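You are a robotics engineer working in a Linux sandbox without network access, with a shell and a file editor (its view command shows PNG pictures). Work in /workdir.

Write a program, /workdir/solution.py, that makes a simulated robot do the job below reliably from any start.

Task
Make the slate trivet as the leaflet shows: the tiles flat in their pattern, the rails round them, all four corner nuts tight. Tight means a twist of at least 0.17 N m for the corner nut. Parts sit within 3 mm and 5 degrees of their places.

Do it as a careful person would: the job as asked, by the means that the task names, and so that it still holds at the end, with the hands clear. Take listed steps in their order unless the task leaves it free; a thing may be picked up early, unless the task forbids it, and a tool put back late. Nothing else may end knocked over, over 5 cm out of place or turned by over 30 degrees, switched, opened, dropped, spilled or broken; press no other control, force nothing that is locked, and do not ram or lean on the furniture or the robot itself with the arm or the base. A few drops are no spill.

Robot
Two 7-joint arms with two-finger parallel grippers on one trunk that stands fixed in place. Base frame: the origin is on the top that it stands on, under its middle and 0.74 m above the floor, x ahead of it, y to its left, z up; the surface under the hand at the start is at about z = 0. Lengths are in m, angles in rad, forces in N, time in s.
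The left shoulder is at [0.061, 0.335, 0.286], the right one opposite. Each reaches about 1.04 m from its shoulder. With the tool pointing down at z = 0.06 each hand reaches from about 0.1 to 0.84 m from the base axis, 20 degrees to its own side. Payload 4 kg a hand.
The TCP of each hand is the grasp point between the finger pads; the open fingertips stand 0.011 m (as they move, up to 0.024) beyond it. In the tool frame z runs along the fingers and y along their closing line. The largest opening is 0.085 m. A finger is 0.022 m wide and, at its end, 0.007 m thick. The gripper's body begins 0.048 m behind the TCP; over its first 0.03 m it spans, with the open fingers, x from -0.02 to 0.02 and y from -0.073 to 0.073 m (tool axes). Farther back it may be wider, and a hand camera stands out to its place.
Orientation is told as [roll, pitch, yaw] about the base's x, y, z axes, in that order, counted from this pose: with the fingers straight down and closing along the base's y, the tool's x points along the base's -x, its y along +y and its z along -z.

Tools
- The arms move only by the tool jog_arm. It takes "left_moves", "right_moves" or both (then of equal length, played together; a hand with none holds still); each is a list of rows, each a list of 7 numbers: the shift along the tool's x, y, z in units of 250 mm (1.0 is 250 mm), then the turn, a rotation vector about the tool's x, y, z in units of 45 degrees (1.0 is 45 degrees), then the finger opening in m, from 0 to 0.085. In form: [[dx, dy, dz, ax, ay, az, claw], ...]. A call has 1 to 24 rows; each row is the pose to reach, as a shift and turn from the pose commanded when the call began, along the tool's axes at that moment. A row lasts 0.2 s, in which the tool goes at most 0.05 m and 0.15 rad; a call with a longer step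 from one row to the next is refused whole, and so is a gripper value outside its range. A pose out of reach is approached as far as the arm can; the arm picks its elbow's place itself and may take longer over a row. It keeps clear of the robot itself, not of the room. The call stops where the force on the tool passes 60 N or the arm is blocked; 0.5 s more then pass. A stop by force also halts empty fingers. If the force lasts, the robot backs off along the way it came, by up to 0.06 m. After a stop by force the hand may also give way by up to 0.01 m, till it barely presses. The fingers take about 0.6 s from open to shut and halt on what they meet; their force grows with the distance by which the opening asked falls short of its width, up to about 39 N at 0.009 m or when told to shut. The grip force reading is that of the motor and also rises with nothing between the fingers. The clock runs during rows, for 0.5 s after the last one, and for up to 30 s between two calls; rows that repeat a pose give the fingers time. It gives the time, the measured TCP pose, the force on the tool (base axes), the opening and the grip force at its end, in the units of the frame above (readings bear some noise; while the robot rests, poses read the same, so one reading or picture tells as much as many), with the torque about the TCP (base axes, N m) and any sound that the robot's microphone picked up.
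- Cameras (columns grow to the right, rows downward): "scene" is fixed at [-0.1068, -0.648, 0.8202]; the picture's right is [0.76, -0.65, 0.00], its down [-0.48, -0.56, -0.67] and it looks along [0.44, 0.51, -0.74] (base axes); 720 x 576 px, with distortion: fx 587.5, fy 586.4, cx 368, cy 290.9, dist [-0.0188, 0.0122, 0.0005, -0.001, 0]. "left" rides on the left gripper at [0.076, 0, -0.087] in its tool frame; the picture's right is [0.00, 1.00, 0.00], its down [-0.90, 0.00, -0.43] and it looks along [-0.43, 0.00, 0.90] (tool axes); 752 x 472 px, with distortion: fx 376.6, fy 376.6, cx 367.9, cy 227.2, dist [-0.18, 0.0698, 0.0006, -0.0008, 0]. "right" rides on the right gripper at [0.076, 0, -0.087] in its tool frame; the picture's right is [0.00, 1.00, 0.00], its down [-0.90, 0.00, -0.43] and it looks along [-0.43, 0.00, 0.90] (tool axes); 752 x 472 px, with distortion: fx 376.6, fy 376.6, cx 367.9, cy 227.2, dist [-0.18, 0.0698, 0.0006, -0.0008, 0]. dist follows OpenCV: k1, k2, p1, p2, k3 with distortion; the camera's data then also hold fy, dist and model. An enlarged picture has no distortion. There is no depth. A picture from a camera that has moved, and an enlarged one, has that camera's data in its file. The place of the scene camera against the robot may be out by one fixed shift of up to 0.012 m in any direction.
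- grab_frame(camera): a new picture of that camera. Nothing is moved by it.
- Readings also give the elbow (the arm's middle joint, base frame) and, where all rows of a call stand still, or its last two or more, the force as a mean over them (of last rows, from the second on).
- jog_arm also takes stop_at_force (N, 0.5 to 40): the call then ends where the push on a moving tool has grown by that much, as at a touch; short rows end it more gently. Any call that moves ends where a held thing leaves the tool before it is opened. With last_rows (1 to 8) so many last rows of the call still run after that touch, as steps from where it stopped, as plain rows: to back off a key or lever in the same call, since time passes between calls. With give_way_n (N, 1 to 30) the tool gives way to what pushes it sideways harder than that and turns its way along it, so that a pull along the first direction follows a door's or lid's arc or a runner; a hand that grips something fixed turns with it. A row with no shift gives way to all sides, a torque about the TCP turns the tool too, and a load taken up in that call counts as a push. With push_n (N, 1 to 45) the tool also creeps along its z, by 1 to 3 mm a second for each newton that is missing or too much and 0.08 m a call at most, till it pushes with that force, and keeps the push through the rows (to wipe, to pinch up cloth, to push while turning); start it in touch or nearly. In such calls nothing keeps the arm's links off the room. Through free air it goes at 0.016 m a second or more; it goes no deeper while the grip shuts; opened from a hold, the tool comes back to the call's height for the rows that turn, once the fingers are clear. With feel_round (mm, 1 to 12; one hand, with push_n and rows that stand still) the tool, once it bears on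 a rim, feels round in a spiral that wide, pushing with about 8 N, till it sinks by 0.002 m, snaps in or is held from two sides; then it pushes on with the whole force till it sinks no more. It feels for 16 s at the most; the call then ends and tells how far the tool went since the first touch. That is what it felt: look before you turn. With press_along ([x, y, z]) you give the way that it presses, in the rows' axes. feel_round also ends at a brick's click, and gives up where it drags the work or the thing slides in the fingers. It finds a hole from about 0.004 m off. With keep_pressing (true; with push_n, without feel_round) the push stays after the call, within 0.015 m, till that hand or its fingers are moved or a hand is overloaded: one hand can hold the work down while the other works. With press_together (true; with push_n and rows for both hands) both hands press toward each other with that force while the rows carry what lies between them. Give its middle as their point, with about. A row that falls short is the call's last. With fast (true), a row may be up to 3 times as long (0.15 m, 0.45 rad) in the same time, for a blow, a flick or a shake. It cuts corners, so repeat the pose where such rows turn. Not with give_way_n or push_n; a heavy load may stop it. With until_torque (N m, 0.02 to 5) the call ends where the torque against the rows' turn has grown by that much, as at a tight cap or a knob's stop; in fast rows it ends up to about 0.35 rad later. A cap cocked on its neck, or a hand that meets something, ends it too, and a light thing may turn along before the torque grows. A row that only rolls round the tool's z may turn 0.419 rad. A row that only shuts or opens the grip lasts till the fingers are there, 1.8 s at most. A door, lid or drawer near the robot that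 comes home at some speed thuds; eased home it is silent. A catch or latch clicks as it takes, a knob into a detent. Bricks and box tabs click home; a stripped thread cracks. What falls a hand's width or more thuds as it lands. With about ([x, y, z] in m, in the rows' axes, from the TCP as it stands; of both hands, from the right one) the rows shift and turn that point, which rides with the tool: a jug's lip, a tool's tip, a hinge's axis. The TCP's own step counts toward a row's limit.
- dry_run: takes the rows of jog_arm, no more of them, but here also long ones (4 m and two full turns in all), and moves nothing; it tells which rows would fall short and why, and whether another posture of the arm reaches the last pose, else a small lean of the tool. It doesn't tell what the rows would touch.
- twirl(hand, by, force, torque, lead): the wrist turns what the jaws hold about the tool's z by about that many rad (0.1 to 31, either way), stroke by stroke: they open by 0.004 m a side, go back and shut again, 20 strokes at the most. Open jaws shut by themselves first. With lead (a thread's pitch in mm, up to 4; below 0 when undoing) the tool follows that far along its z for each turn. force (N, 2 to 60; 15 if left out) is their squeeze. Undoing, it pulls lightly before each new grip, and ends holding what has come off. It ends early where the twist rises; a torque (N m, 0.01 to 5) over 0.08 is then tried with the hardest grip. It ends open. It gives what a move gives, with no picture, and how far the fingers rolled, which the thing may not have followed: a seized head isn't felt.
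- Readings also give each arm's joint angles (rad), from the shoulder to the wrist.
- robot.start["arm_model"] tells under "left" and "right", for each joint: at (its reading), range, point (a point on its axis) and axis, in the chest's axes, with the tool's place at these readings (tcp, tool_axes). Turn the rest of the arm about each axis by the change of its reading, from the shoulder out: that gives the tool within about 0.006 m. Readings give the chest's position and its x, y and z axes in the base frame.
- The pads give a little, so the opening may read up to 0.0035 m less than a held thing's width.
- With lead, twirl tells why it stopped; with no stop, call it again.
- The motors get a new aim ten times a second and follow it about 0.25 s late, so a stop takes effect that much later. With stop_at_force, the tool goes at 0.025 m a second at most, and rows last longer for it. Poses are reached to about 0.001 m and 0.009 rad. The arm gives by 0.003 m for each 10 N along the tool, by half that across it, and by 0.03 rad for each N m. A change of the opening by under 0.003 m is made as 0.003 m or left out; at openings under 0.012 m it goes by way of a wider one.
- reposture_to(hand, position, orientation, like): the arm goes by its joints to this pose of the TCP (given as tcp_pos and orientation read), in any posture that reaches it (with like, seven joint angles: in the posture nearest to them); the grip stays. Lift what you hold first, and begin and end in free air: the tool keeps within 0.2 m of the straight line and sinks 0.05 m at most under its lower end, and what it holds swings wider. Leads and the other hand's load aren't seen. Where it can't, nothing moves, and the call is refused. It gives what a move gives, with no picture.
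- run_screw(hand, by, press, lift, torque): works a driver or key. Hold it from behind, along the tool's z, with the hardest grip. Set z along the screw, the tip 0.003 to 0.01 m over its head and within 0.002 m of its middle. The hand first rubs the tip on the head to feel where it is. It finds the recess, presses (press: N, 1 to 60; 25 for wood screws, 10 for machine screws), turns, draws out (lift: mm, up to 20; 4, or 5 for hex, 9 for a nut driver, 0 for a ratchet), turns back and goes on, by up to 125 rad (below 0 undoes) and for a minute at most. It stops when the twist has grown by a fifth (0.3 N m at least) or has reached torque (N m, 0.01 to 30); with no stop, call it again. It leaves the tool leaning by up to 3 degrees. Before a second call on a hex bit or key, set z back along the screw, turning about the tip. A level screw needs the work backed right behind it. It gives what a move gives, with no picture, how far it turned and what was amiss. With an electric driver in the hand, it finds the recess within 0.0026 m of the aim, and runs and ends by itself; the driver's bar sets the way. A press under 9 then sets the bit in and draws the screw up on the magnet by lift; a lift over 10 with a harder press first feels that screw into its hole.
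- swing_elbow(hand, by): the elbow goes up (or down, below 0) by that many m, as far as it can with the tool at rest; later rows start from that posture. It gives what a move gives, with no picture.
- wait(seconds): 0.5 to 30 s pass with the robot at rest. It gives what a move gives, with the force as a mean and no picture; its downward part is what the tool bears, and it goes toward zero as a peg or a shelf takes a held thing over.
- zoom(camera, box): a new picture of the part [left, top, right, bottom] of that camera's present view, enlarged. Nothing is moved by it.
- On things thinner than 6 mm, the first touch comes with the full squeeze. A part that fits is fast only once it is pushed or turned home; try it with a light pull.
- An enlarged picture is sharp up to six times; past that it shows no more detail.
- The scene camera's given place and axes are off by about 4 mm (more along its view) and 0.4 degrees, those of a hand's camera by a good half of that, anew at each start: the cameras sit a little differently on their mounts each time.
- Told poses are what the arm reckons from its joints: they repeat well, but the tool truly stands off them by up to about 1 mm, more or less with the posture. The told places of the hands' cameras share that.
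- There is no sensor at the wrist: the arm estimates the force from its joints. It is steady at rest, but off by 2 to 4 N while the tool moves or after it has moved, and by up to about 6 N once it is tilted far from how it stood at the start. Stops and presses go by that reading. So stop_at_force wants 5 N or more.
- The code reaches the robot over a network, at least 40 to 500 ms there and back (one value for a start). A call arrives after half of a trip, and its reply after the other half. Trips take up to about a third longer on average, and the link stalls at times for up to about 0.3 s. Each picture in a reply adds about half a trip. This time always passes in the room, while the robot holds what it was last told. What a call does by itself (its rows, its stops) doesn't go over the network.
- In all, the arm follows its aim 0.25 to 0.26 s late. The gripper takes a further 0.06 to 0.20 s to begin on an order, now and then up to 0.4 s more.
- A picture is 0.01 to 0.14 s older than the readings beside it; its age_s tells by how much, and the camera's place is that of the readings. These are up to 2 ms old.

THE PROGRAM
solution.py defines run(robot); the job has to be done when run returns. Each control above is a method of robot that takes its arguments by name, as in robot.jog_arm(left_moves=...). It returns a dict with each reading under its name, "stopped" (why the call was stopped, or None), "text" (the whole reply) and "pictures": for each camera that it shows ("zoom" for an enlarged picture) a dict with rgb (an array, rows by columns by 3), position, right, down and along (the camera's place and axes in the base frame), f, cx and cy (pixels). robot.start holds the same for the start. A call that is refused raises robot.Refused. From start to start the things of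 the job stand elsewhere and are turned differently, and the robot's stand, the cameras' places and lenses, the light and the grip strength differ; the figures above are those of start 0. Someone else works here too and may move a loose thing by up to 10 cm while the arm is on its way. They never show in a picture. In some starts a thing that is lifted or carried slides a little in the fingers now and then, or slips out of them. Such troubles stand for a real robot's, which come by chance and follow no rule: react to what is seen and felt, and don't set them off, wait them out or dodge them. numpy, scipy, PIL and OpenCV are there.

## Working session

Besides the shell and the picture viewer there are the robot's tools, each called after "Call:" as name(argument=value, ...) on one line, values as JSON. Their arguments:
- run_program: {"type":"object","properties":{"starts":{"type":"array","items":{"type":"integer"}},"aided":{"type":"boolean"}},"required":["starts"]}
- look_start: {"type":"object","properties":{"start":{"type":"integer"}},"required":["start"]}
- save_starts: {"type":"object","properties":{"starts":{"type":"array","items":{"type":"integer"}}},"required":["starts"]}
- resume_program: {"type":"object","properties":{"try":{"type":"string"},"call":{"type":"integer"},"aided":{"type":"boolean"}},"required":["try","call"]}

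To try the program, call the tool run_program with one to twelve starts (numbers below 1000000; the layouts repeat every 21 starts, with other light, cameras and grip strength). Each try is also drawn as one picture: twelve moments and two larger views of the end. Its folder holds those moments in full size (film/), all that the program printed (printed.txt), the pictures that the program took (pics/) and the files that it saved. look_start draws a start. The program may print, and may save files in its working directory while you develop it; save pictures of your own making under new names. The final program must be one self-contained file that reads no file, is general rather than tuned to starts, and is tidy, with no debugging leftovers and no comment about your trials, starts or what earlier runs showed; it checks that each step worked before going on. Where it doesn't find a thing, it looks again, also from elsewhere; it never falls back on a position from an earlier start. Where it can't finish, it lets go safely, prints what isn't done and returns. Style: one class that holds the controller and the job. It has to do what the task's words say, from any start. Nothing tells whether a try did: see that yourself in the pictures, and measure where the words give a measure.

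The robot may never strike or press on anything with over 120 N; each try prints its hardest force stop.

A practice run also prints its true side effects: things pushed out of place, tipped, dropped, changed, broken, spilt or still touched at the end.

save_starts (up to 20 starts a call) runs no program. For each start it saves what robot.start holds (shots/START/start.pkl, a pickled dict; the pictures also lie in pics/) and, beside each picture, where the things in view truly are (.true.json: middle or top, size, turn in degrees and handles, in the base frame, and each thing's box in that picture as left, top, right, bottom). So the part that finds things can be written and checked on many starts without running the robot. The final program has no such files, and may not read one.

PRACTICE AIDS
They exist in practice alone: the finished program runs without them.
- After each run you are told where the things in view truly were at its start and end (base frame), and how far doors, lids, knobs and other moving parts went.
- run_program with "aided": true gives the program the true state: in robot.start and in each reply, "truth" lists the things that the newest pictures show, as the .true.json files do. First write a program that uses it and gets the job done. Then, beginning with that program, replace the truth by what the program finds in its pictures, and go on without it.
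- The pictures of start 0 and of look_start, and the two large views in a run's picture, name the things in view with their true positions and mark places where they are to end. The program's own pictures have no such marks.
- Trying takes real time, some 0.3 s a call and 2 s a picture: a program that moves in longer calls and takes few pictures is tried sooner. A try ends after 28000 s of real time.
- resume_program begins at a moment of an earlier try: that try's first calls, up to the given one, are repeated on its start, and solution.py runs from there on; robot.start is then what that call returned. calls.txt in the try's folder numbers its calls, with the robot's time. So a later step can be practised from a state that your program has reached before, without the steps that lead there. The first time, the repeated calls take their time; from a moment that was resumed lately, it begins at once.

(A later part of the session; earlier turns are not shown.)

```bash
cd /workdir && ls && cat build.sh && wc -l src/*.py solution.py && ls runs | tail -20 && cat tmp/resume.txt 2>/dev/null
```

```text
build.sh
lib0.py
lib1.py
lib2.py
pics
runs
shots
solution.py
src
src_bak_031
start0
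tmp
#!/bin/bash
# usage: build.sh [extra dev file]
cd /workdir
python - "$@" <<'P'
import glob,sys
parts=[open(f).read().rstrip('\n') for f in sorted(glob.glob('src/[a-e]_*.py'))]+[open(f).read().rstrip('\n') for f in sys.argv[1:]]
open('solution.py','w').write('\n\n\n'.join(parts)+'\n')
P
python -c "import ast;ast.parse(open('solution.py').read())" && wc -l solution.py
   411 src/a_head.py
   212 src/b_vision.py
   231 src/c_find.py
   198 src/d_arm.py
  1236 src/e_job.py
  2335 solution.py
  4623 total
030_start25
030_start27
030_start29
030_start31
030_start49
030_start55
031_start33
031_start35
031_start37
031_start38
031_start40
031_start47
031_start48
031_start53
031_start60
031_start62
032_start33
033_start33
034_start55
035_start55
/workdir/runs/030_start55/state/432.pkl
```

```bash
cd /workdir && cat tmp/devrun.py && cat src/a_head.py
```

```text
import pickle, os, json, time, traceback


class Dev(TrivetMaker):
    count = 0
    detours = 0

    def call(self, control, **arguments):
        self.count += 1
        reply = super().call(control, **arguments)
        slim = {k: v for k, v in reply.items() if k != "pictures"}
        slim["pictures"] = {c: {k: v for k, v in p.items() if k != "rgb"} for c, p in reply.get("pictures", {}).items()}
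        with open("replies.pkl", "ab") as f:
            pickle.dump((self.count, control, arguments, slim), f)
        return reply

    def say(self, text):
        super().say(f"[{self.count}] {text}")

    def checkpoint(self):
        state = {k: v for k, v in vars(self).items() if k not in ("robot", "find_room", "prepare", "troubles")}
        state["readings"] = {k: v for k, v in self.readings.items() if k not in ("pictures", "truth")}
        os.makedirs("state", exist_ok=True)
        pickle.dump(state, open(f"state/{self.count}.pkl", "wb"))

    def advance(self):
        self.checkpoint()
        return super().advance()


def run(robot):
    if "arm_model" in robot.start and robot.start["clock"] < 0.01:
        return Dev(robot).work()
    job = Dev.__new__(Dev)
    vars(job).update(pickle.load(open(open("/workdir/tmp/resume.txt").read().strip(), "rb")))
    job.robot, job.troubles = robot, (RuntimeError, ValueError, robot.Refused)
    job.readings.update(robot.start)
    job.find_room = job.prepare = lambda: None
    job.work()
"""Assemble the slate trivet of the leaflet with two arms and their hand cameras."""
import itertools
from contextlib import suppress
from types import SimpleNamespace as Item

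import cv2
import numpy as np
from scipy import ndimage
from scipy.linalg import eigvalsh
from scipy.optimize import least_squares, linprog
from scipy.spatial import Delaunay
from scipy.spatial.distance import cdist
from scipy.spatial.transform import Rotation

HANDS = ("left", "right")
TURN = 2 * np.pi

# The kit (m). Board axes: x along its length, origin in the middle of its top.
BOARD_LENGTH, BOARD_WIDTH, BOARD_HEIGHT, SLAB_HEIGHT = 0.276, 0.192, 0.020, 0.0163
FIELD_X, FIELD_Y = 0.112, 0.070
STUD_X, STUD_Y, STUD_HEIGHT, STUD_RADIUS = 0.125, 0.083, 0.029, 0.003
TILE_HEIGHT, TILE_INSET = 0.012, 0.0007
RAIL_WIDTH, RAIL_HEIGHT, LAP_LENGTH, HOLE_RADIUS = 0.026, 0.016, 0.0265, 0.0037
NUT_RADIUS, NUT_HEAD, NUT_COLLAR, COLLAR_RADIUS, BORE_RADIUS = 0.0127, 0.010, 0.004, 0.0075, 0.0033
NUT_HEIGHT, NUT_WIDTH, THREAD_LENGTH, THREAD_PITCH = NUT_HEAD + NUT_COLLAR, 0.024, 0.006, 0.001
BEVEL = 0.00015
PAGE_WIDTH, PAGE_HEIGHT, PAGE_LEAN, STAND_DEPTH = 0.420, 0.306, 0.51, 0.2
SHELF_DEPTH, SHELF_HEIGHT = 0.185, 0.63
PAGE_DRAWINGS = list(itertools.product((-0.134, 0, 0.134), (0.046, 0.131, 0.218)))

# The robot (m, rad).
WIDE_OPEN, DRAG_OPENING, PUSH_OPENING, FINGER_HALF, HAND_LENGTH = 0.085, 0.014, 0.03, 0.011, 0.310
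ROW_SHIFT, ROW_TURN, MOST_ROWS = 0.04, 0.13, 24
ROW_UNITS = np.repeat([0.25, np.pi / 4], 3)
TOOL_DOWN = np.diag([-1.0, 1.0, -1.0, 1.0])
TRAVEL_HEIGHT, TURNING_TILT = 0.062, 1.0
TILTS = (0, 0.25, -0.25, 0.5, -0.5, 0.7, -0.7, 0.9, 1.1)


# ---------------------------------------------------------------- poses

def pose(x=0.0, y=0.0, z=0.0, yaw=0.0):
    c, s = np.cos(yaw), np.sin(yaw)
    return np.array([[c, -s, 0, x], [s, c, 0, y], [0, 0, 1, z], [0, 0, 0, 1.0]])


def screw(six):
    """The pose with this shift and rotation vector."""
    out = np.eye(4)
    out[:3, :3] = Rotation.from_rotvec(six[3:]).as_matrix()
    out[:3, 3] = six[:3]
    return out


def unscrew(frame):
    return np.r_[frame[:3, 3], Rotation.from_matrix(frame[:3, :3]).as_rotvec()]


def inverse(frame):
    out = np.eye(4)
    out[:3, :3] = frame[:3, :3].T
    out[:3, 3] = -frame[:3, :3].T @ frame[:3, 3]
    return out


def carry(frame, points):
    return np.asarray(points) @ frame[:3, :3].T + frame[:3, 3]


def heading(frame):
    return np.arctan2(frame[1, 0], frame[0, 0])


def wrap(angle, period=TURN):
    return (angle + period / 2) % period - period / 2


def unit(vectors):
    return vectors / np.maximum(np.linalg.norm(vectors, axis=-1, keepdims=True), 1e-12)


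def levelled(frame, z=None):
    return pose(frame[0, 3], frame[1, 3], frame[2, 3] if z is None else z, heading(frame))


def raised(frame, by):
    return pose(z=by) @ frame


def drawn_back(tools, by):
    return tools @ pose(z=-by)


def askew(frame):
    return frame[2, 2] < np.cos(0.06)


def tilted(angle):
    """A tool that points down, tipped about its closing line toward its camera's side."""
    return TOOL_DOWN @ screw([0, 0, 0, 0, angle, 0])


# ---------------------------------------------------------------- shapes

EDGE, LINE, RIM = range(3)
UP, DOWN = np.array([0, 0, 1.0]), np.array([0, 0, -1.0])
QUARTER_TURN = screw([0, 0, 0, 0, -np.pi / 2, 0])


def rectangle(x0, x1, y0, y1):
    return np.array([[x0, y0], [x1, y0], [x1, y1], [x0, y1]], float)


def circle(x, y, radius, corners):
    angles = np.arange(corners) * TURN / corners
    return np.c_[x + radius * np.cos(angles), y + radius * np.sin(angles)]


def prism(outline, bottom, top):
    """A convex solid over a counter-clockwise outline, with its bounding planes."""
    along = unit(np.roll(outline, -1, 0) - outline)
    outward = np.c_[along[:, 1], -along[:, 0], np.zeros(len(along))]
    normals = np.vstack([outward, [0, 0, 1], [0, 0, -1]])
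    offsets = np.r_[(outward[:, :2] * outline).sum(1), top, -bottom]
    corners = np.vstack([np.c_[outline, np.full(len(outline), z)] for z in (bottom, top)])
    return Item(outline=outline, bottom=bottom, top=top, normals=normals, offsets=offsets, corners=corners)


def placed(solid, frame):
    normals = solid.normals @ frame[:3, :3].T
    return Item(normals=normals, offsets=solid.offsets + normals @ frame[:3, 3], corners=carry(frame, solid.corners))


def outside(solid, points):
    """How far points are outside a convex solid at least (below 0 inside)."""
    return (points @ solid.normals.T - solid.offsets).max(-1)


def hides(solid, points, eye, grow=0.0):
    """Which lines of sight from the points to the eye pass through the solid."""
    near = points @ solid.normals.T - solid.offsets - grow
    far = solid.normals @ eye - solid.offsets - grow
    crossing = near / np.where(np.abs(near - far) < 1e-12, 1e-12, near - far)
    enter = np.where((near > 0) & (far <= 0), crossing, 0).max(1)
    leave = np.where((near <= 0) & (far > 0), crossing, 1).min(1)
    return (enter < leave) & ~((near > 0) & (far > 0)).any(1)


def gaps(solids, others, shifts=np.zeros((1, 3))):
    """The least gap between solids and others for each shift (below 0 if they overlap); headroom counts fourfold."""
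    least, reach = np.full(len(shifts), 0.05), np.abs(shifts).max() * 1.5 + 0.05
    for solid, other in itertools.product(solids, others):
        normals = np.vstack([other.normals, -solid.normals])
        normals = normals * np.where(np.abs(normals[:, 2:]) > 0.99, 4, 1)
        apart = (solid.corners @ normals.T).min(0) - (other.corners @ normals.T).max(0)
        if apart.max() < reach:
            least = np.minimum(least, (apart + shifts @ normals.T).max(1))
    return least


def free_ways(solid, others, shifts):
    """Along which shifts a solid slides without running into others."""
    free = np.ones(len(shifts), bool)
    for other in others:
        allowed = min(0.0, gaps([solid], [other])[0]) - 0.0002
        for share in (0.03, 0.1, 0.2, 0.35, 0.5, 0.65, 0.8, 1.0):
            free &= gaps([solid], [other], share * shifts) > allowed
    return free


def level_grid(reach, step):
    steps = np.arange(-round(reach / step), round(reach / step) + 1) * step
    return np.dstack(np.meshgrid(steps, steps, [0.0])).reshape(-1, 3)


def strokes(a, b, spacing, face, other, role, trim=0.0012):
    """Short pieces of the edge a-b between two faces: middle, direction, half length, normals, role."""
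    a, b = np.array([a, b], float) - BEVEL * (face + other) * (role == EDGE)
    length = np.linalg.norm(b - a)
    trim = min(trim, 0.15 * length)
    count = max(1, int(round((length - 2 * trim) / spacing)))
    half = (length - 2 * trim) / count / 2
    along = (b - a) / length
    return [np.r_[a + along * (trim + (2 * k + 1) * half), along, half, face, other, role] for k in range(count)]


def shape(solids, spacing, extra=(), uprights=True, plain=False):
    """Solids together with the pieces of their edges that lie on the outside; a plain shape has one even colour."""
    rows = []
    for solid in solids:
        count = len(solid.outline)
        own = []
        for k in range(count):
            a, b, side = solid.outline[k], solid.outline[(k + 1) % count], solid.normals[k]
            own += strokes([*a, solid.top], [*b, solid.top], spacing, UP, side, EDGE)
            own += strokes([*a, solid.bottom], [*b, solid.bottom], spacing, DOWN, side, EDGE)
            if uprights:
                own += strokes([*b, solid.bottom], [*b, solid.top], 0.02, solid.normals[(k + 1) % count], side, EDGE)
        rows += [row for row in own if all(outside(other, row[:3]) > 2 * BEVEL for other in solids if other is not solid)]
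    widest = max(solids, key=lambda solid: np.ptp(solid.outline[:, 0]))
    return Item(solids=solids, edges=np.array(rows + list(extra)), outline=widest.outline, top=solids[-1].top,
                body=prism(widest.outline, solids[0].bottom, solids[-1].top), plain=plain)


def joined(pieces):
    """One model out of several, each given with its pose."""
    edges, solids = [], []
    for model, frame in pieces:
        rows = model.edges.copy()
        rows[:, :3] = carry(frame, rows[:, :3])
        for first in (3, 7, 10):
            rows[:, first:first + 3] = rows[:, first:first + 3] @ frame[:3, :3].T
        edges.append(rows)
        solids += [placed(solid, frame) for solid in model.solids]
    return Item(edges=np.vstack(edges), solids=solids, plain=False)


def rim(x, y, z, radius):
    ring = circle(x, y, radius / np.cos(np.pi / 12), 12)
    return [row for a, b in zip(ring, np.roll(ring, -1, 0)) for row in strokes([*a, z], [*b, z], 1, UP, UP, RIM, 0.0003)]


def rail_shape(length, lap_on_top):
    half, side, middle = length / 2, RAIL_WIDTH / 2, length / 2 - LAP_LENGTH
    low, high = (0, RAIL_HEIGHT / 2), (RAIL_HEIGHT / 2, RAIL_HEIGHT)
    whole, inner = rectangle(-half, half, -side, side), rectangle(-middle, middle, -side, side)
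    solids = [prism(inner if lap_on_top else whole, *low), prism(whole if lap_on_top else inner, *high)]
    top = RAIL_HEIGHT if lap_on_top else RAIL_HEIGHT / 2
    return shape(solids, 0.007, rim(half - side, 0, top, HOLE_RADIUS) + rim(side - half, 0, top, HOLE_RADIUS))


def nut_shape(bottom):
    """A nut's head at this height, with the mouth of its bore: on the head, or on the collar of an upturned one."""
    head = prism(circle(0, 0, NUT_RADIUS, 24), bottom, bottom + NUT_HEAD)
    return shape([head], 1, rim(0, 0, NUT_HEIGHT, BORE_RADIUS), uprights=False)


def tipped_nut_shape():
    """A nut that stands on its rim, its collar toward -x."""
    half = NUT_HEAD / 2
    collar, head = prism(circle(0, 0, COLLAR_RADIUS, 12), half, half + NUT_COLLAR), prism(circle(0, 0, NUT_RADIUS, 24), -half, half)
    nut = joined([(shape([head, collar], 1), pose(z=NUT_RADIUS) @ QUARTER_TURN)])
    model = shape([prism(rectangle(-half - NUT_COLLAR, half, -NUT_RADIUS, NUT_RADIUS), 0, 1.5 * NUT_RADIUS)], 1)
    model.edges, model.solids = nut.edges, [prism(rectangle(-half, half, -half, half), 0, BEVEL)] + nut.solids
    return model


def board_shape():
    a, h = FIELD_Y, FIELD_Y / 2
    lines = [((a, 0), (h, h)), ((h, h), (0, a)), ((0, a), (-h, h)), ((-h, h), (-a, 0)), ((0, 0), (h, h)),
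             ((0, 0), (-h, h)), ((a, 0), (a, a)), ((a, 0), (a, -a)), ((a, 0), (FIELD_X, 0))]
    marks = [row for sign in (1, -1) for p, q in np.array(lines) * sign
             for row in strokes([*p, 0], [*q, 0], 0.007, UP, UP, LINE, 0.004)]
    slab = prism(rectangle(-BOARD_LENGTH / 2, BOARD_LENGTH / 2, -BOARD_WIDTH / 2, BOARD_WIDTH / 2), -SLAB_HEIGHT, 0)
    return shape([slab], 0.010, marks)


def page_shape():
    xs, ys = np.linspace(-0.201, 0.201, 4), np.linspace(0.007, 0.2735, 4)
    lines = [((x, ys[0]), (x, ys[-1])) for x in xs] + [((xs[0], y), (xs[-1], y)) for y in ys]
    rows = [row for p, q in lines for row in strokes([*p, 0], [*q, 0], 0.02, UP, UP, LINE)]
    return Item(edges=np.array(rows), solids=[], plain=False)


SQUARE_HALF = FIELD_Y / np.sqrt(8) - TILE_INSET
END_HALF_X, END_HALF_Y = (FIELD_X - FIELD_Y) / 2 - TILE_INSET, FIELD_Y / 2 - TILE_INSET
CORNER_LEG, CORNER_CLIP = FIELD_Y - TILE_INSET * (2 + np.sqrt(2)), 0.004
CORNER_MIDDLE = CORNER_LEG / 3
CORNER_OUTLINE = np.array([[CORNER_CLIP, 0], [CORNER_LEG - CORNER_CLIP, 0], [CORNER_LEG - CORNER_CLIP, CORNER_CLIP],
                           [CORNER_CLIP, CORNER_LEG - CORNER_CLIP], [0, CORNER_LEG - CORNER_CLIP],
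                           [0, CORNER_CLIP]]) - CORNER_MIDDLE
SQUARE, END, CORNER = (shape([prism(outline, 0, TILE_HEIGHT)], 0.006, plain=True) for outline in (
    rectangle(-SQUARE_HALF, SQUARE_HALF, -SQUARE_HALF, SQUARE_HALF),
    rectangle(-END_HALF_X, END_HALF_X, -END_HALF_Y, END_HALF_Y), CORNER_OUTLINE))
NUT, BOARD, PAGE = nut_shape(NUT_COLLAR), board_shape(), page_shape()
STUDS = [prism(circle(x, y, STUD_RADIUS, 8), 0, STUD_HEIGHT) for x in (STUD_X, -STUD_X) for y in (STUD_Y, -STUD_Y)]
FRAMED_BOARD = prism(BOARD.outline, -BOARD_HEIGHT, RAIL_HEIGHT)
PAGE_MOUNTING = screw([0, 0, 0.003, np.pi / 2 - PAGE_LEAN, 0, 0])
PAGE_TOP = PAGE_HEIGHT * PAGE_MOUNTING[1:3, 1]
LEAFLET = placed(prism(np.array([[0, 0], [STAND_DEPTH, 0], PAGE_TOP + (0.004, 0), PAGE_TOP]),
                       -PAGE_WIDTH / 2, PAGE_WIDTH / 2), np.eye(4)[[2, 0, 1, 3]])
WALL = prism(rectangle(-3, 3, 0, 1), -1, 3)


def kind(model, period, width, grips, tips=0.002, tilt=0.5, release=0.0005, touches=((0, 0),)):
    """A kind of part.

    period: the turn after which it looks the same (0 for a round one); width: the opening that holds it;
    grips: x, y and yaw of the fingers on it; tips: their height over its bottom; tilt: how far the tool may lean
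    when it lays the part; release: how high over its seat it is let go; touches: where fingertips can drag it.
    """
    return Item(shape=model, period=period, width=width, grips=grips, tips=tips, tilt=tilt, release=release,
                touches=touches)


# A rail is held so that the camera looks down on the hole at one end.
CORNER_GRIP = (CORNER_LEG + CORNER_CLIP) / 4 - CORNER_MIDDLE
SQUARE_KIND = kind(SQUARE, np.pi / 2, 2 * SQUARE_HALF, [(0, 0, 0)])
END_KIND = kind(END, np.pi, 2 * END_HALF_X, [(0, 0, np.pi / 2)])
KINDS = {
    "long rail": kind(rail_shape(BOARD_LENGTH, False), np.pi, RAIL_WIDTH, [(-0.06, 0, 0)], 0.005, 0.25, 0.002,
                      [(0, 0), (0.09, 0), (-0.09, 0)]),
    "short rail": kind(rail_shape(BOARD_WIDTH, True), np.pi, RAIL_WIDTH, [(-0.01, 0, 0)], 0.008, 0.0, 0.0055,
                       [(0, 0), (0.06, 0), (-0.06, 0)]),
    "orange tile": SQUARE_KIND,
    "green tile": SQUARE_KIND,
    "beige tile": kind(CORNER, TURN, (CORNER_LEG - CORNER_CLIP) / np.sqrt(2),
                       [(CORNER_GRIP, CORNER_GRIP, yaw) for yaw in (0.75 * np.pi, -0.25 * np.pi)],
                       touches=[(-0.0025, -0.0025)]),
    "grey tile": END_KIND,
    "black tile": END_KIND,
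    "nut": kind(NUT, 0.0, NUT_WIDTH, [(0, 0, 0)], tilt=0.0, release=THREAD_LENGTH),
    "upturned nut": kind(nut_shape(0), 0.0, NUT_WIDTH, [(0, 0, 0)], tilt=0.0),
    "tipped nut": kind(tipped_nut_shape(), TURN, NUT_WIDTH, [(0, 0, 0)], 0.004, 0.0),
}
# A nut that has fallen may lie in any of these ways, a quarter turn apart; each with the height of its head's middle.
NUT_LIES = {"upturned nut": NUT_HEAD / 2, "tipped nut": NUT_RADIUS, "nut": NUT_COLLAR + NUT_HEAD / 2}


def family(name):
    return "nut" if name in NUT_LIES else name


def leaflet_steps():
    """The leaflet's steps in their order, each with the seats of its parts in board axes.

    A seat keeps where its part was laid, how often that was seen to since, and how often laying it has failed.
    """
    corner, half = FIELD_Y - TILE_INSET - CORNER_MIDDLE, FIELD_Y / 2
    # End tiles keep clear of the short rails, and the first of a pair goes against the long rail to leave room.
    end, snug = (FIELD_X + FIELD_Y) / 2 - 0.0005, half + 0.001
    steps = [[("long rail", pose(0, STUD_Y))],
             [("orange tile", pose(0, half, 0, np.pi / 4))],
             [("green tile", pose(half, 0, 0, np.pi / 4))],
             [("beige tile", pose(corner, corner, 0, np.pi)), ("beige tile", pose(corner, -corner, 0, np.pi / 2))],
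             [("black tile", pose(end, snug))],
             [("grey tile", pose(end, -half))],
             [("short rail", pose(STUD_X, 0, 0, np.pi / 2))],
             [("nut", pose(STUD_X, y, RAIL_HEIGHT)) for y in (STUD_Y, -STUD_Y)]]
    return [[Item(name=name, frame=pose(yaw=turn) @ frame, laid=None, done=False, rounds=0, failures=0)
             for turn in (0, np.pi) for name, frame in step] for step in steps]


def loose_part(name, frame):
    """A part that lies about, how far away it was last seen from, and how often it has been slid or reached for."""
    return Item(name=name, frame=frame, distance=np.inf, slides=0, reaches=0, pressed=False)


def body(name, frame):
    return placed(KINDS[name].shape.body, frame)


def resting(name, frame, solids, margin):
    """How a part at this place comes to rest on the table and on solids; its underside counts wider by the margin."""
    underside = KINDS[name].shape.solids[0]
    points = level_grid(np.abs(underside.outline).max() + 0.004, 0.002)
    points = points[outside(prism(underside.outline, -1, 1), points) < margin]
    feet, heights = carry(levelled(frame, 0), points), np.zeros(len(points))
    for solid in solids:
        upward = solid.normals[:, 2] > 0.1
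        tops = ((solid.offsets[upward] - feet @ solid.normals[upward].T) / solid.normals[upward, 2]).min(1)
        heights = np.maximum(heights, tops * (outside(solid, feet + np.outer(tops, UP)) < 1e-6))
    along, across, z = linprog(UP, -points - UP, -heights, bounds=(None, None)).x
    return levelled(frame, z) @ screw([0, 0, 0, np.arctan(across), -np.arctan(along), 0])


def nearest_turn(name, frame, reference):
    """Of a part's poses that look the same, the one that is turned most like the reference."""
    period, turn = KINDS[name].period, heading(inverse(frame) @ reference)
    return frame @ pose(yaw=turn - wrap(turn, period) if period else turn)


def like_turns(name):
    """The turns after which a part looks the same."""
    return np.array([pose(yaw=turn) for turn in np.arange(0, TURN - 0.01, KINDS[name].period or TURN / 16)])


def ways_to_hold(name, most_tilt):
    """Tool poses in a part's axes: one row for each way to hold it, with all its turns that look the same."""
    sort = KINDS[name]
    return np.array([[turn @ pose(x, y, sort.tips, yaw)
                      @ pose(-FINGER_HALF * np.sin(np.clip(tilt, -0.55, 0.55)), 0, FINGER_HALF * abs(np.sin(tilt)))
                      @ tilted(tilt) @ pose(z=-tip_length(sort.width)) for turn in like_turns(name)]
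                     for x, y, yaw in sort.grips for tilt in TILTS if abs(tilt) <= most_tilt])


def quarter_turn(name):
    """How a nut lies after a quarter turn, and the tool's poses in its axes before and after, the fingers clear of the table."""
    lies = list(NUT_LIES)
    turned = lies[lies.index(name) + 1]
    before, after = NUT_LIES[name], NUT_LIES[turned]
    x, z = 0.0015 + FINGER_HALF * np.array([np.cos(TURNING_TILT), np.sin(TURNING_TILT)]) - (after, before)
    tool = pose(x, 0, z) @ tilted(TURNING_TILT) @ pose(z=-tip_length(NUT_WIDTH))
    return turned, pose(z=before) @ tool, pose(z=after) @ QUARTER_TURN @ tool


def tip_length(opening):
    """How far the fingertips stand beyond the TCP: they swing on links."""
    return 0.0243 - 0.0574 * (1 - np.sqrt(1 - (opening / 0.1148 - 0.1) ** 2))


def finger_solids(tool, opening):
    """Pad and holder of each finger."""
    tip, solids = tip_length(opening), []
    for sign in (1, -1):
        for half, inner, outer, front in ((FINGER_HALF, 0, 0.007, tip), (0.0072, 0.007, 0.0132, tip - 0.006)):
            y0, y1 = sorted((sign * (opening / 2 + inner), sign * (opening / 2 + outer)))
            solids.append(placed(prism(rectangle(-half, half, y0, y1), tip - 0.038, front), tool))
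    return solids
```

```bash
cd /workdir && ./build.sh tmp/devrun.py && sed -n 1,420p src/e_job.py
```

```text
2335 solution.py
# ---------------------------------------------------------------- the controller and the job

LOOK_HEIGHT, SURVEY_HEIGHT, PRESS_DEPTH = 0.07, 0.28, 0.0016
SNUG_TORQUE, FIRM_TORQUE = 0.19, 0.27
PART_NAMES, FLAT_LIES = [name for name in KINDS if family(name) == name], ("nut", "upturned nut")
TABLE = prism(rectangle(-3, 3, -3, 3), -1, 0)
CELLS = np.dstack(np.meshgrid(np.arange(-0.06, 1.2, 0.03), np.arange(-0.9, 0.9, 0.03), [0.0])).reshape(-1, 3)


class TrivetMaker:
    """Finds the kit on the table and puts it together in the leaflet's order.

    Whatever goes wrong on the way raises RuntimeError; the job then takes stock and goes on from what it sees.
    """

    def __init__(self, robot):
        self.robot, self.readings = robot, dict(robot.start)
        self.arms = [make_arm(hand, robot.start) for hand in HANDS]
        self.shoulders = np.array([arm.shoulder for arm in self.arms])
        self.stand = stand_balls(self.shoulders)
        self.steps = leaflet_steps()
        self.seats = [seat for step in self.steps for seat in step]
        self.board = self.leaflet = self.wall = self.odds = self.active = self.lost = None
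        self.board_in_doubt, self.inspected, self.detours, self.setbacks = False, False, 0, 0
        self.furniture, self.loose, self.phantoms, self.table_points = [], [], [], list(self.shoulders[:, :2])
        self.dice, self.troubles = np.random.default_rng(0), (RuntimeError, ValueError, robot.Refused)

    def say(self, text):
        print(f"{self.readings['clock']:7.1f} s  {text}")

    # ------------------------------------------------------------ controls

    def call(self, control, **arguments):
        reply = getattr(self.robot, control)(**arguments)
        self.readings.update(reply)
        return reply

    def read(self, arm, name):
        return np.array(self.readings[f"{arm.hand}_{name}"], float)

    def tool(self, arm):
        return tool_pose(self.readings, arm.hand)

    def station(self, arm):
        station, wrist = stations_of(arm, self.tool(arm)), arm.sign * self.read(arm, "joint angles")[6]
        station[ROLL] = wrist + wrap(station[ROLL] - wrist)
        return station

    def other(self, arm):
        return self.arms[arm is self.arms[0]]

    def reckon(self, arm):
        """Keep track of the pose last commanded, from which rows count; the tool stands within a small step of it."""
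        error = unscrew(inverse(arm.aim) @ self.tool(arm))
        arm.aim = arm.aim @ screw(error * np.where(np.abs(error) > np.repeat([0.001, 0.009], 3), 1, 0.25))

    def jog(self, arm, rows, **options):
        """Play rows of shifts, turns and openings; tells whether the hand stopped at a touch."""
        moves = np.round(np.array(rows) / [*ROW_UNITS, 1], 6).tolist()
        stopped = self.call("jog_arm", **{f"{arm.hand}_moves": moves}, **options)["stopped"]
        arm.aim = arm.aim @ screw(rows[-1][:6])
        self.reckon(arm)
        self.feel_load(arm)
        if stopped and not options:
            arm.mishaps.append(self.station(arm))
            raise RuntimeError(f"the {arm.hand} hand was stopped: {stopped}")
        return bool(stopped)

    def feel_load(self, arm):
        if arm.load and self.read(arm, "opening") < KINDS[arm.load.name].width - 0.006:
            self.lost = Item(name=arm.load.name, frame=self.tool(arm) @ inverse(arm.load.grip))
            arm.load = None
            raise RuntimeError(f"the {self.lost.name} slipped out of the {arm.hand} hand")

    def play(self, arm, path, **options):
        """Go through tool poses; tells whether the hand stopped at a touch."""
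        for first in range(0, len(path), MOST_ROWS):
            back, poses = inverse(arm.aim), path[first:first + MOST_ROWS]
            if self.jog(arm, [[*unscrew(back @ frame), arm.claw] for frame in poses], **options):
                return True
            if np.abs(shortfall(self.tool(arm), poses[-1]) / np.repeat([0.012, 0.04], 3)).max() > 1:
                arm.mishaps.append(stations_of(arm, poses[-1]))
                raise RuntimeError(f"the {arm.hand} hand fell short of its aim")
        return False

    def line(self, start, goal, step=ROW_SHIFT):
        change = unscrew(inverse(start) @ goal)
        count = 1 + int(max(np.linalg.norm(change[:3]) / step, np.linalg.norm(change[3:]) / ROW_TURN))
        return [start @ screw(change * k / count) for k in range(1, count + 1)]

    def move(self, arm, goal):
        self.play(arm, self.line(arm.aim, goal))

    def lift(self, arm, by):
        self.move(arm, raised(arm.aim, by))

    def lower(self, arm, height, force=8, line=UP):
        """Go down a line slowly till the TCP is at this height; tells whether something was touched on the way."""
        goal = pose(*line * (height - arm.aim[2, 3]) / line[2]) @ arm.aim
        return self.play(arm, self.line(arm.aim, goal, 0.005), stop_at_force=force)

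    def settle(self, arm, goal, within, points):
        """Go to a pose near by, so exactly that these points in tool axes are over their places.

        The arm moves in small steps, so it comes at the pose anew till that is so.
        """
        def miss():
            return np.hypot(*(carry(self.tool(arm), points) - carry(goal, points))[:, :2].T).max()

        self.move(arm, goal)
        for allowed in within + np.linspace(0, 0.0003, 7):
            if np.linalg.norm(self.read(arm, "ft_force")) > 12:
                arm.mishaps.append(self.station(arm))
                raise RuntimeError(f"the {arm.hand} hand touches something")
            if allowed - 0.0007 < miss() < allowed + 0.0005:
                self.snap(arm)
            if miss() < allowed:
                break
            side = self.dice.uniform(0, TURN)
            self.play(arm, [pose(0.003 * np.cos(side), 0.003 * np.sin(side), 0.002) @ goal @ pose(yaw=0.03), goal])

    def set_claw(self, arm, opening):
        arm.claw = min(WIDE_OPEN, float(opening))
        self.jog(arm, [[0, 0, 0, 0, 0, 0, arm.claw]])

    # ------------------------------------------------------------ getting about

    def cover(self, arm):
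        """Balls that cover the hand and what it holds, in tool axes."""
        hand = hand_balls(min(WIDE_OPEN, max(arm.claw, self.read(arm, "opening"))))
        return np.vstack([hand, load_balls(arm.load.name, arm.load.grip)]) if arm.load else hand

    def balls(self, arm):
        return arm_balls(arm, self.read(arm, "joint angles"), self.cover(arm))

    def sweep(self, arm, path):
        """The balls that an arm covers at each pose of a path from where it is: its elbow swings along."""
        return arm_balls(arm, follow(arm, self.read(arm, "joint angles"), path), self.cover(arm))

    def clearance(self, balls, others=None):
        """How far each set of balls stays from the furniture, the stand and other balls; fingertips get the least margin."""
        room = [outside(solid, balls[..., :3]) - balls[..., 3] for solid in self.furniture]
        room += [ball_gaps(balls, self.stand) - np.minimum(balls[..., 3] - 0.009, 0.008)]
        room += [] if others is None else [ball_gaps(balls, others) - 0.02]
        return np.min(room, 0).min(-1)

    def effort(self, arm, tools, opening):
        """How awkward each of a stack of tool poses is for an arm; infinite where it can't take the pose."""
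        flat = tools.reshape(-1, 4, 4)
        stations, costs = stations_of(arm, flat), np.full(len(flat), np.inf)
        near = (np.abs(stations[:, REACH] - 0.45) < 0.28) & (np.abs(stations[:, ROLL]) < 3.0)
        if near.any():
            stations = stations[near]
            angles = postures(arm, stations)
            balls = arm_balls(arm, angles, hand_balls(min(opening, WIDE_OPEN)))
            room, bulk = self.clearance(balls), balls[:, balls[0, :, 3] > 0.015]
            studs = np.c_[carry(self.board, [stud.corners[8:].mean(0) for stud in STUDS]), np.zeros(4)]
            good = reaches(arm, angles, flat[near], 0.025) & (room > 0.005)
            good &= (lowest(bulk) > 0.018) & (ball_gaps(bulk, studs).min(-1) > 0.003)
            good &= (outside(placed(FRAMED_BOARD, self.board), bulk[..., :3]) - bulk[..., 3]).min(-1) > -0.003
            rise = (TRAVEL_HEIGHT - lowest(balls)).clip(0)[:, None, None] * (0, 0, 1, 0)
            good &= self.clearance(np.hstack([balls + rise / 2, balls + rise])) > -0.001
            excess = np.c_[0.04 - room, np.hypot(*stations[:, OUTWARD:].T), np.abs(stations[:, ROLL]) - 2.2,
                           np.abs(angles[:, 0]) - 1.8, 0.8 - angles[:, 3], angles[:, 3] - 2.3, 0.2 - angles[:, 5],
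                           stations[:, REACH] - 0.7, 0.28 - np.hypot(*(flat[near, :2, 3] - self.other(arm).shoulder[:2]).T)]
            cost = excess.clip(0) @ (200, 10, 4, 12, 6, 12, 4, 500, 400)
            for mishap in arm.mishaps:
                cost += 12 * (way_length(mishap, stations) < 0.4)
            costs[near] = np.where(good, cost, np.inf)
        return costs.reshape(tools.shape[:-2])

    def approach_cost(self, arm, tools):
        return way_length(self.station(arm), stations_of(arm, tools)) + 5 * (arm is not self.active)

    def route(self, arm, end, others=None):
        """Tool poses that lead to a station clear of everything, and the balls that they sweep; None if there are none."""
        local, start, angles = self.cover(arm), self.station(arm), self.read(arm, "joint angles")
        lifted = np.array([start, end])
        for station, tool in zip(lifted, tools_at(arm, lifted)):
            station[HEIGHT] += max(0, TRAVEL_HEIGHT - (carry(tool, local[:, :3])[:, 2] - local[:, 3]).min())
        for attempt in range(120):
            mix = np.sort(self.dice.uniform(-0.3, 1.3, (2, 6)), 0).clip(0, 1) if attempt > 3 else np.outer((0.2, 0.8), np.ones(6))
            vias = lifted[0] + mix * (lifted[1] - lifted[0])
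            vias[:, HEIGHT] += (0, 0.04, 0.1, 0.2)[attempt % 4]
            vias += self.dice.normal(size=(2, 6)) * (0.3, 0.1, 0, 0.6, 0.15, 0.15) * min(1, max(0, attempt - 3) / 30)
            corners = [start, lifted[0], *(vias if attempt else []), lifted[1], end]
            legs = [leg(arm, a, b) for a, b in zip(corners, corners[1:])]
            path = tools_at(arm, np.vstack([start, *legs]))
            joints = follow(arm, angles, path)
            balls = arm_balls(arm, joints, local)
            room, up, down = self.clearance(balls, others), len(legs[0]), len(path) - len(legs[-1])
            if (reaches(arm, joints, path, -0.01)[1:].all() and lowest(balls[up:down]).min() > TRAVEL_HEIGHT - 0.006
                    and room[down - 1:].min() > -0.004 and room[up:down].min() > min(0.025, room[up], room[down - 1]) - 0.003):
                return Item(path=path[1:], balls=balls)
        return None

    def travel(self, arm, goal, opening=None):
        """Take a hand to a tool pose anywhere, with the other arm out of its way."""
        self.active, arm.claw = arm, arm.claw if opening is None else min(WIDE_OPEN, opening)
        if not arm.load:
            self.straighten(arm)
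        end, idle = stations_of(arm, goal), self.other(arm)
        route = self.route(arm, end)
        if route and not self.make_way(idle, route.balls.reshape(-1, 4)):
            route = self.route(arm, end, self.balls(idle))
        if route is None:
            arm.mishaps.append(end)
            self.make_way(arm, self.balls(idle) + (0, 0, 0, 0.15))
            self.straighten(arm, 0.55 if arm.load else 0)
            raise RuntimeError(f"the {arm.hand} hand has no clear way")
        self.play(arm, route.path)

    def make_way(self, arm, swept):
        """Park an arm clear of the balls that the other will sweep; tells whether it is clear."""
        if ball_gaps(self.balls(arm), swept).min() > 0.05:
            return True
        self.straighten(arm)
        here, gap = self.station(arm), ball_gaps(self.balls(arm), swept).min()
        for count, bearing, near, high in ((300, 1.6, 0.27, 0.42), (900, 1.9, 0.19, 0.55)):
            parks = self.dice.uniform((-bearing, near, 0.15, -2.2, 0, 0), (bearing, 0.5, high, 2.2, 0, 0), (count, 6))
            parks[::2, ROLL] = np.clip(here[ROLL], -2, 2)
            balls = arm_balls(arm, postures(arm, parks), self.cover(arm))
            room, over_board = (np.array([ball_gaps(park, others).min() for park in balls])
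                                for others in (swept, np.c_[self.board[None, :3, 3], 0.2]))
            cost = self.effort(arm, tools_at(arm, parks), WIDE_OPEN) + way_length(here, parks)
            cost += 60 * (0.2 - room).clip(0) + 20 * (0.2 - over_board).clip(0) + np.where(room > max(0.025, gap), 0, np.inf)
            for index in np.argsort(cost)[:min(4, np.isfinite(cost).sum())]:
                route = self.route(arm, parks[index], self.balls(self.other(arm)))
                if route:
                    self.play(arm, route.path)
                    return True
        return gap > 0.025

    def clear_path(self, arm, path):
        """Make sure that an arm has room to follow a path of tool poses."""
        balls = self.sweep(arm, path)
        if self.clearance(balls).min() < -0.012 or not self.make_way(self.other(arm), balls.reshape(-1, 4)):
            arm.mishaps.append(stations_of(arm, path[-1]))
            raise RuntimeError(f"the {arm.hand} arm has no room to go on")

    def straighten(self, arm, allowed=0.55):
        """Bring an arm back to its elbow-up posture if it has strayed from that."""
        if np.abs(postures(arm, self.station(arm)[None])[0] - self.read(arm, "joint angles")).max() < allowed:
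            return
        if self.station(arm)[HEIGHT] < 0.13:
            self.lift(arm, 0.14 - self.station(arm)[HEIGHT])
        here, angles = self.station(arm), self.read(arm, "joint angles")
        ends = here + self.dice.normal(size=(150, 6)) * (0.3, 0.08, 0.05, 0.3, 0, 0)
        ends = ends.clip((-1.5, 0.3, 0.16, -2.6, 0, 0), (1.5, 0.62, 0.38, 2.6, 0, 0))
        goals = postures(arm, ends)
        balls = arm_balls(arm, np.linspace(angles, goals, 20), self.cover(arm))
        room = self.clearance(balls, self.balls(self.other(arm)))
        good = (room.min(0) > np.minimum(0.02, room[0] - 0.003)) & (lowest(balls).min(0) > TRAVEL_HEIGHT)
        cost = np.abs(goals - angles).max(1) + 30 * (0.06 - room.min(0)).clip(0) + np.where(good, 0, np.inf)
        cost += self.effort(arm, tools_at(arm, ends), WIDE_OPEN) / 5
        for index in np.argsort(cost)[:min(4, np.isfinite(cost).sum())]:
            position, orientation = told_pose(tools_at(arm, ends[index]))
            with suppress(self.robot.Refused):
                self.call("reposture_to", hand=arm.hand, position=position, orientation=orientation, like=goals[index].tolist())
                self.reckon(arm)
                return

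    # ------------------------------------------------------------ looking

    def view_of(self, picture, arm=None):
        """A picture of an arm's camera, or of the scene camera, with what the robot itself hides marked."""
        view = make_view(picture)
        view.told, view.trust = view.frame, 1.0 if arm else 0.15
        block_balls(view, np.vstack([self.balls(other) for other in self.arms if other is not arm]))
        if arm:
            view.frame = camera_and_tool(arm, view.told)[0]
            block_fingers(view, self.tool(arm), min(WIDE_OPEN, self.read(arm, "opening")))
        view.tint = table_tint(view)
        if arm:
            arm.tint = view.tint if arm.tint is None else arm.tint
            view.tint[1:] = arm.tint[1:]
        return view

    def snap(self, arm):
        """Take a picture with a hand's camera, and sharpen the readings of that hand's pose by the camera's."""
        picture = self.call("grab_frame", camera=arm.hand)["pictures"][arm.hand]
        told = make_camera(picture).frame
        compare_camera(arm, self.tool(arm), told)
        self.readings.update(zip((f"{arm.hand}_tcp_pos", f"{arm.hand}_orientation"), told_pose(camera_and_tool(arm, told)[1])))
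        return picture

    def look(self, arm):
        return self.view_of(self.snap(arm), arm)

    def masked(self, view):
        """A view without the robot's stand and the leaflet, whose drawings look like parts."""
        view = Item(**{**vars(view), "blocked": view.blocked.copy()})
        block_balls(view, self.stand)
        block_out(view, placed(LEAFLET, self.leaflet).corners, 2)
        return view

    def laid_parts(self):
        return [seat for seat in self.seats if seat.laid is not None]

    def assembly(self):
        """The board with all that has been laid on it, as one model."""
        model = joined([(BOARD, np.eye(4))] + [(KINDS[seat.name].shape, seat.laid) for seat in self.laid_parts()])
        model.solids += STUDS
        return model

    def things(self, but=None):
        """The name and solid of everything on the table but one loose part."""
        return ([("board", placed(BOARD.body, self.board))]
                + [(seat.name, body(seat.name, self.board @ seat.laid)) for seat in self.laid_parts()]
                + [(part.name, body(part.name, part.frame)) for part in self.loose if part is not but])

    def clutter(self, but=None):
        return [solid for _, solid in self.things(but)] + [placed(stud, self.board) for stud in STUDS]

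    def free_seats(self, name):
        return [seat for seat in self.seats if seat.name == family(name) and seat.laid is None]

    def on_board(self, part):
        return outside(prism(BOARD.outline, -1, 1), carry(inverse(self.board), part.frame[:3, 3])) < 0

    def wanted(self, name):
        """How many parts of a kind must be lying about."""
        return len(self.free_seats(name)) - sum(family(arm.load.name) == family(name) for arm in self.arms if arm.load)

    def known(self, name):
        return [part for part in self.loose if family(part.name) == family(name)]

    def forget(self, *parts):
        self.loose = [other for other in self.loose if not any(other is part for part in parts)]

    def dismiss(self, part):
        """A part can't be felt where it seemed to lie: it has to be looked for elsewhere."""
        self.forget(part)
        self.lost = part
        self.phantoms.append(part.frame[:3, 3])

    def locate_board(self, view, blockers=(), guesses=None):
        """Measure the board anew; what lies on it goes along."""
        model, snug, results = self.assembly(), (0.0015, 0.0015, 0.001, 0.003, 0.003, 0.008), []
        blockers = [*blockers, placed(LEAFLET, self.leaflet)]
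        for guess in guesses or [levelled(self.board, BOARD_HEIGHT)]:
            results.append(fit(view, model, guess, snug, blockers))
            if results[-1].share < 0.6:
                rough = fit(view, model, guess, (0.008, 0.008, 0, 0, 0, 0.05), blockers)
                results.append(fit(view, model, rough.frame, snug, blockers))
        best = max(results, key=lambda result: result.share * (result.seen > 30))
        self.board_in_doubt = best.share < 0.55 or best.seen <= 30
        if self.board_in_doubt:
            raise RuntimeError("the board isn't where it was")
        for part in filter(self.on_board, self.loose):
            part.frame = best.frame @ inverse(self.board) @ part.frame
        self.board = best.frame

    def match(self, view, part, guess, reach):
        """Fit a part near a guess; the merit is 0 if it isn't there."""
        sort, loose = KINDS[part.name], float(askew(guess))
        lever = np.abs(sort.shape.outline).max() if sort.period else np.inf
        slack = (reach * (2 if part.name.endswith("rail") else 1), reach, 0.0015 * loose, 0.05 * loose,
                 0.002 / lever * loose, 0.6 * reach / lever)
        result = fit(view, sort.shape, guess, slack, self.clutter(part))
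        hue = hue_fit(view, part.name, result.frame)
        least = np.interp(hue, (0.4, 0.8), (0.93, 0.55) if sort.shape.plain else (0.8, 0.62))
        result.merit = result.support * (0.4 + 0.6 * hue) * (1 - 15 * reach) * (result.whole > 0.2 and result.share > least)
        return result

    def rests(self, part, frame):
        """The ways in which a part may have come to rest at about this place."""
        solids = [solid for _, solid in self.things(part)]
        narrow, wide = (resting(part.name, frame, solids, margin) for margin in (-0.003, 0.002))
        return [narrow] if np.allclose(narrow, wide, atol=0.002) else [narrow, wide]

    def spot(self, view, part, guesses=()):
        """Measure a part where it is thought to lie; tells whether it is there."""
        guesses = [rest for guess in (part.frame, *guesses) for rest in [guess] + (self.rests(part, guess) if askew(guess) else [])]
        best = max((self.match(view, part, guess, reach) for guess in guesses for reach in (0.0015, 0.005)),
                   key=lambda result: result.merit)
        if best.merit:
            part.frame, part.distance = best.frame, np.linalg.norm(best.frame[:3, 3] - view.frame[:3, 3])
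        return best.merit > 0

    def strays(self, view, name, middle, radius):
        """Where a picture may show a part that lies on others or has fallen over: each time its merit, and the part."""
        part, sort, things = loose_part(name, None), KINDS[name], self.things()
        guesses = [self.board @ raised(seat.frame, rise) for seat in self.free_seats(name) for rise in (0, sort.release)
                   if not sort.shape.plain and name == seat.name]
        # Its patch of colour tells little of how a nut on its rim is turned.
        turns, least = (8, 0.48) if name == "tipped nut" else (1, 0.22 if sort.shape.plain else 0.32)
        for level in (0.004, BOARD_HEIGHT + 0.002, BOARD_HEIGHT + 0.014):
            for place, turn in itertools.product(stray_places(view, name, level, middle, radius, things), range(turns)):
                for rest in self.rests(part, place @ pose(yaw=turn * TURN / turns)):
                    if abs(rest[2, 3] - level) < 0.012:
                        guesses += self.rests(part, self.match(view, part, rest, 0.006).frame)
        for result in [self.match(view, part, guess, 0.002) for guess in guesses if guess[2, 2] > 0.87]:
            merit = result.merit * result.whole * (0.75 if askew(result.frame) else 1)
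            touching = gaps([body(name, result.frame)], [solid for _, solid in things])[0] < 0.01
            fallen_over = name not in PART_NAMES and result.share > 0.8 and colour_fit(view, name, result.frame)[2] > 0.7
            if (merit > least and (touching or fallen_over)
                    and not any(apart(result, other) < 0.015 for other in self.known(name))
                    and not any(np.linalg.norm(result.frame[:3, 3] - place) < 0.004 for place in self.phantoms)):
                yield merit, loose_part(name, result.frame)

    def find_stray(self, view, name, middle, radius):
        """Note the likeliest place of a part that doesn't lie as parts do at the start."""
        view = self.masked(view)
        found = [pair for lie in KINDS if family(lie) == family(name) for pair in self.strays(view, lie, middle, radius)]
        if found:
            self.loose.append(max(found, key=lambda pair: pair[0])[1])

    def notice(self, view, middle, radius):
        """Note the parts that a picture shows lying on the table round a point."""
        view = self.masked(view)
        block_out(view, carry(self.board, prism(BOARD.outline, -0.012, 0).corners))
        found = find_parts(view, [name for name in PART_NAMES if self.wanted(name)], middle, radius)
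        found = [part for part in found if outside(placed(WALL, self.wall), part.frame[:3, 3]) > 0 and not self.on_board(part)]
        for part in found:
            part.distance = np.linalg.norm(part.frame[:3, 3] - view.frame[:3, 3])
            same = next((old for old in self.known(part.name) if apart(old, part) < 0.015), None)
            if same is None:
                # A stretch of a long rail looks like a short one.
                if any(overlap(old, part) and self.match(view, old, old.frame, 0.0015).merit
```

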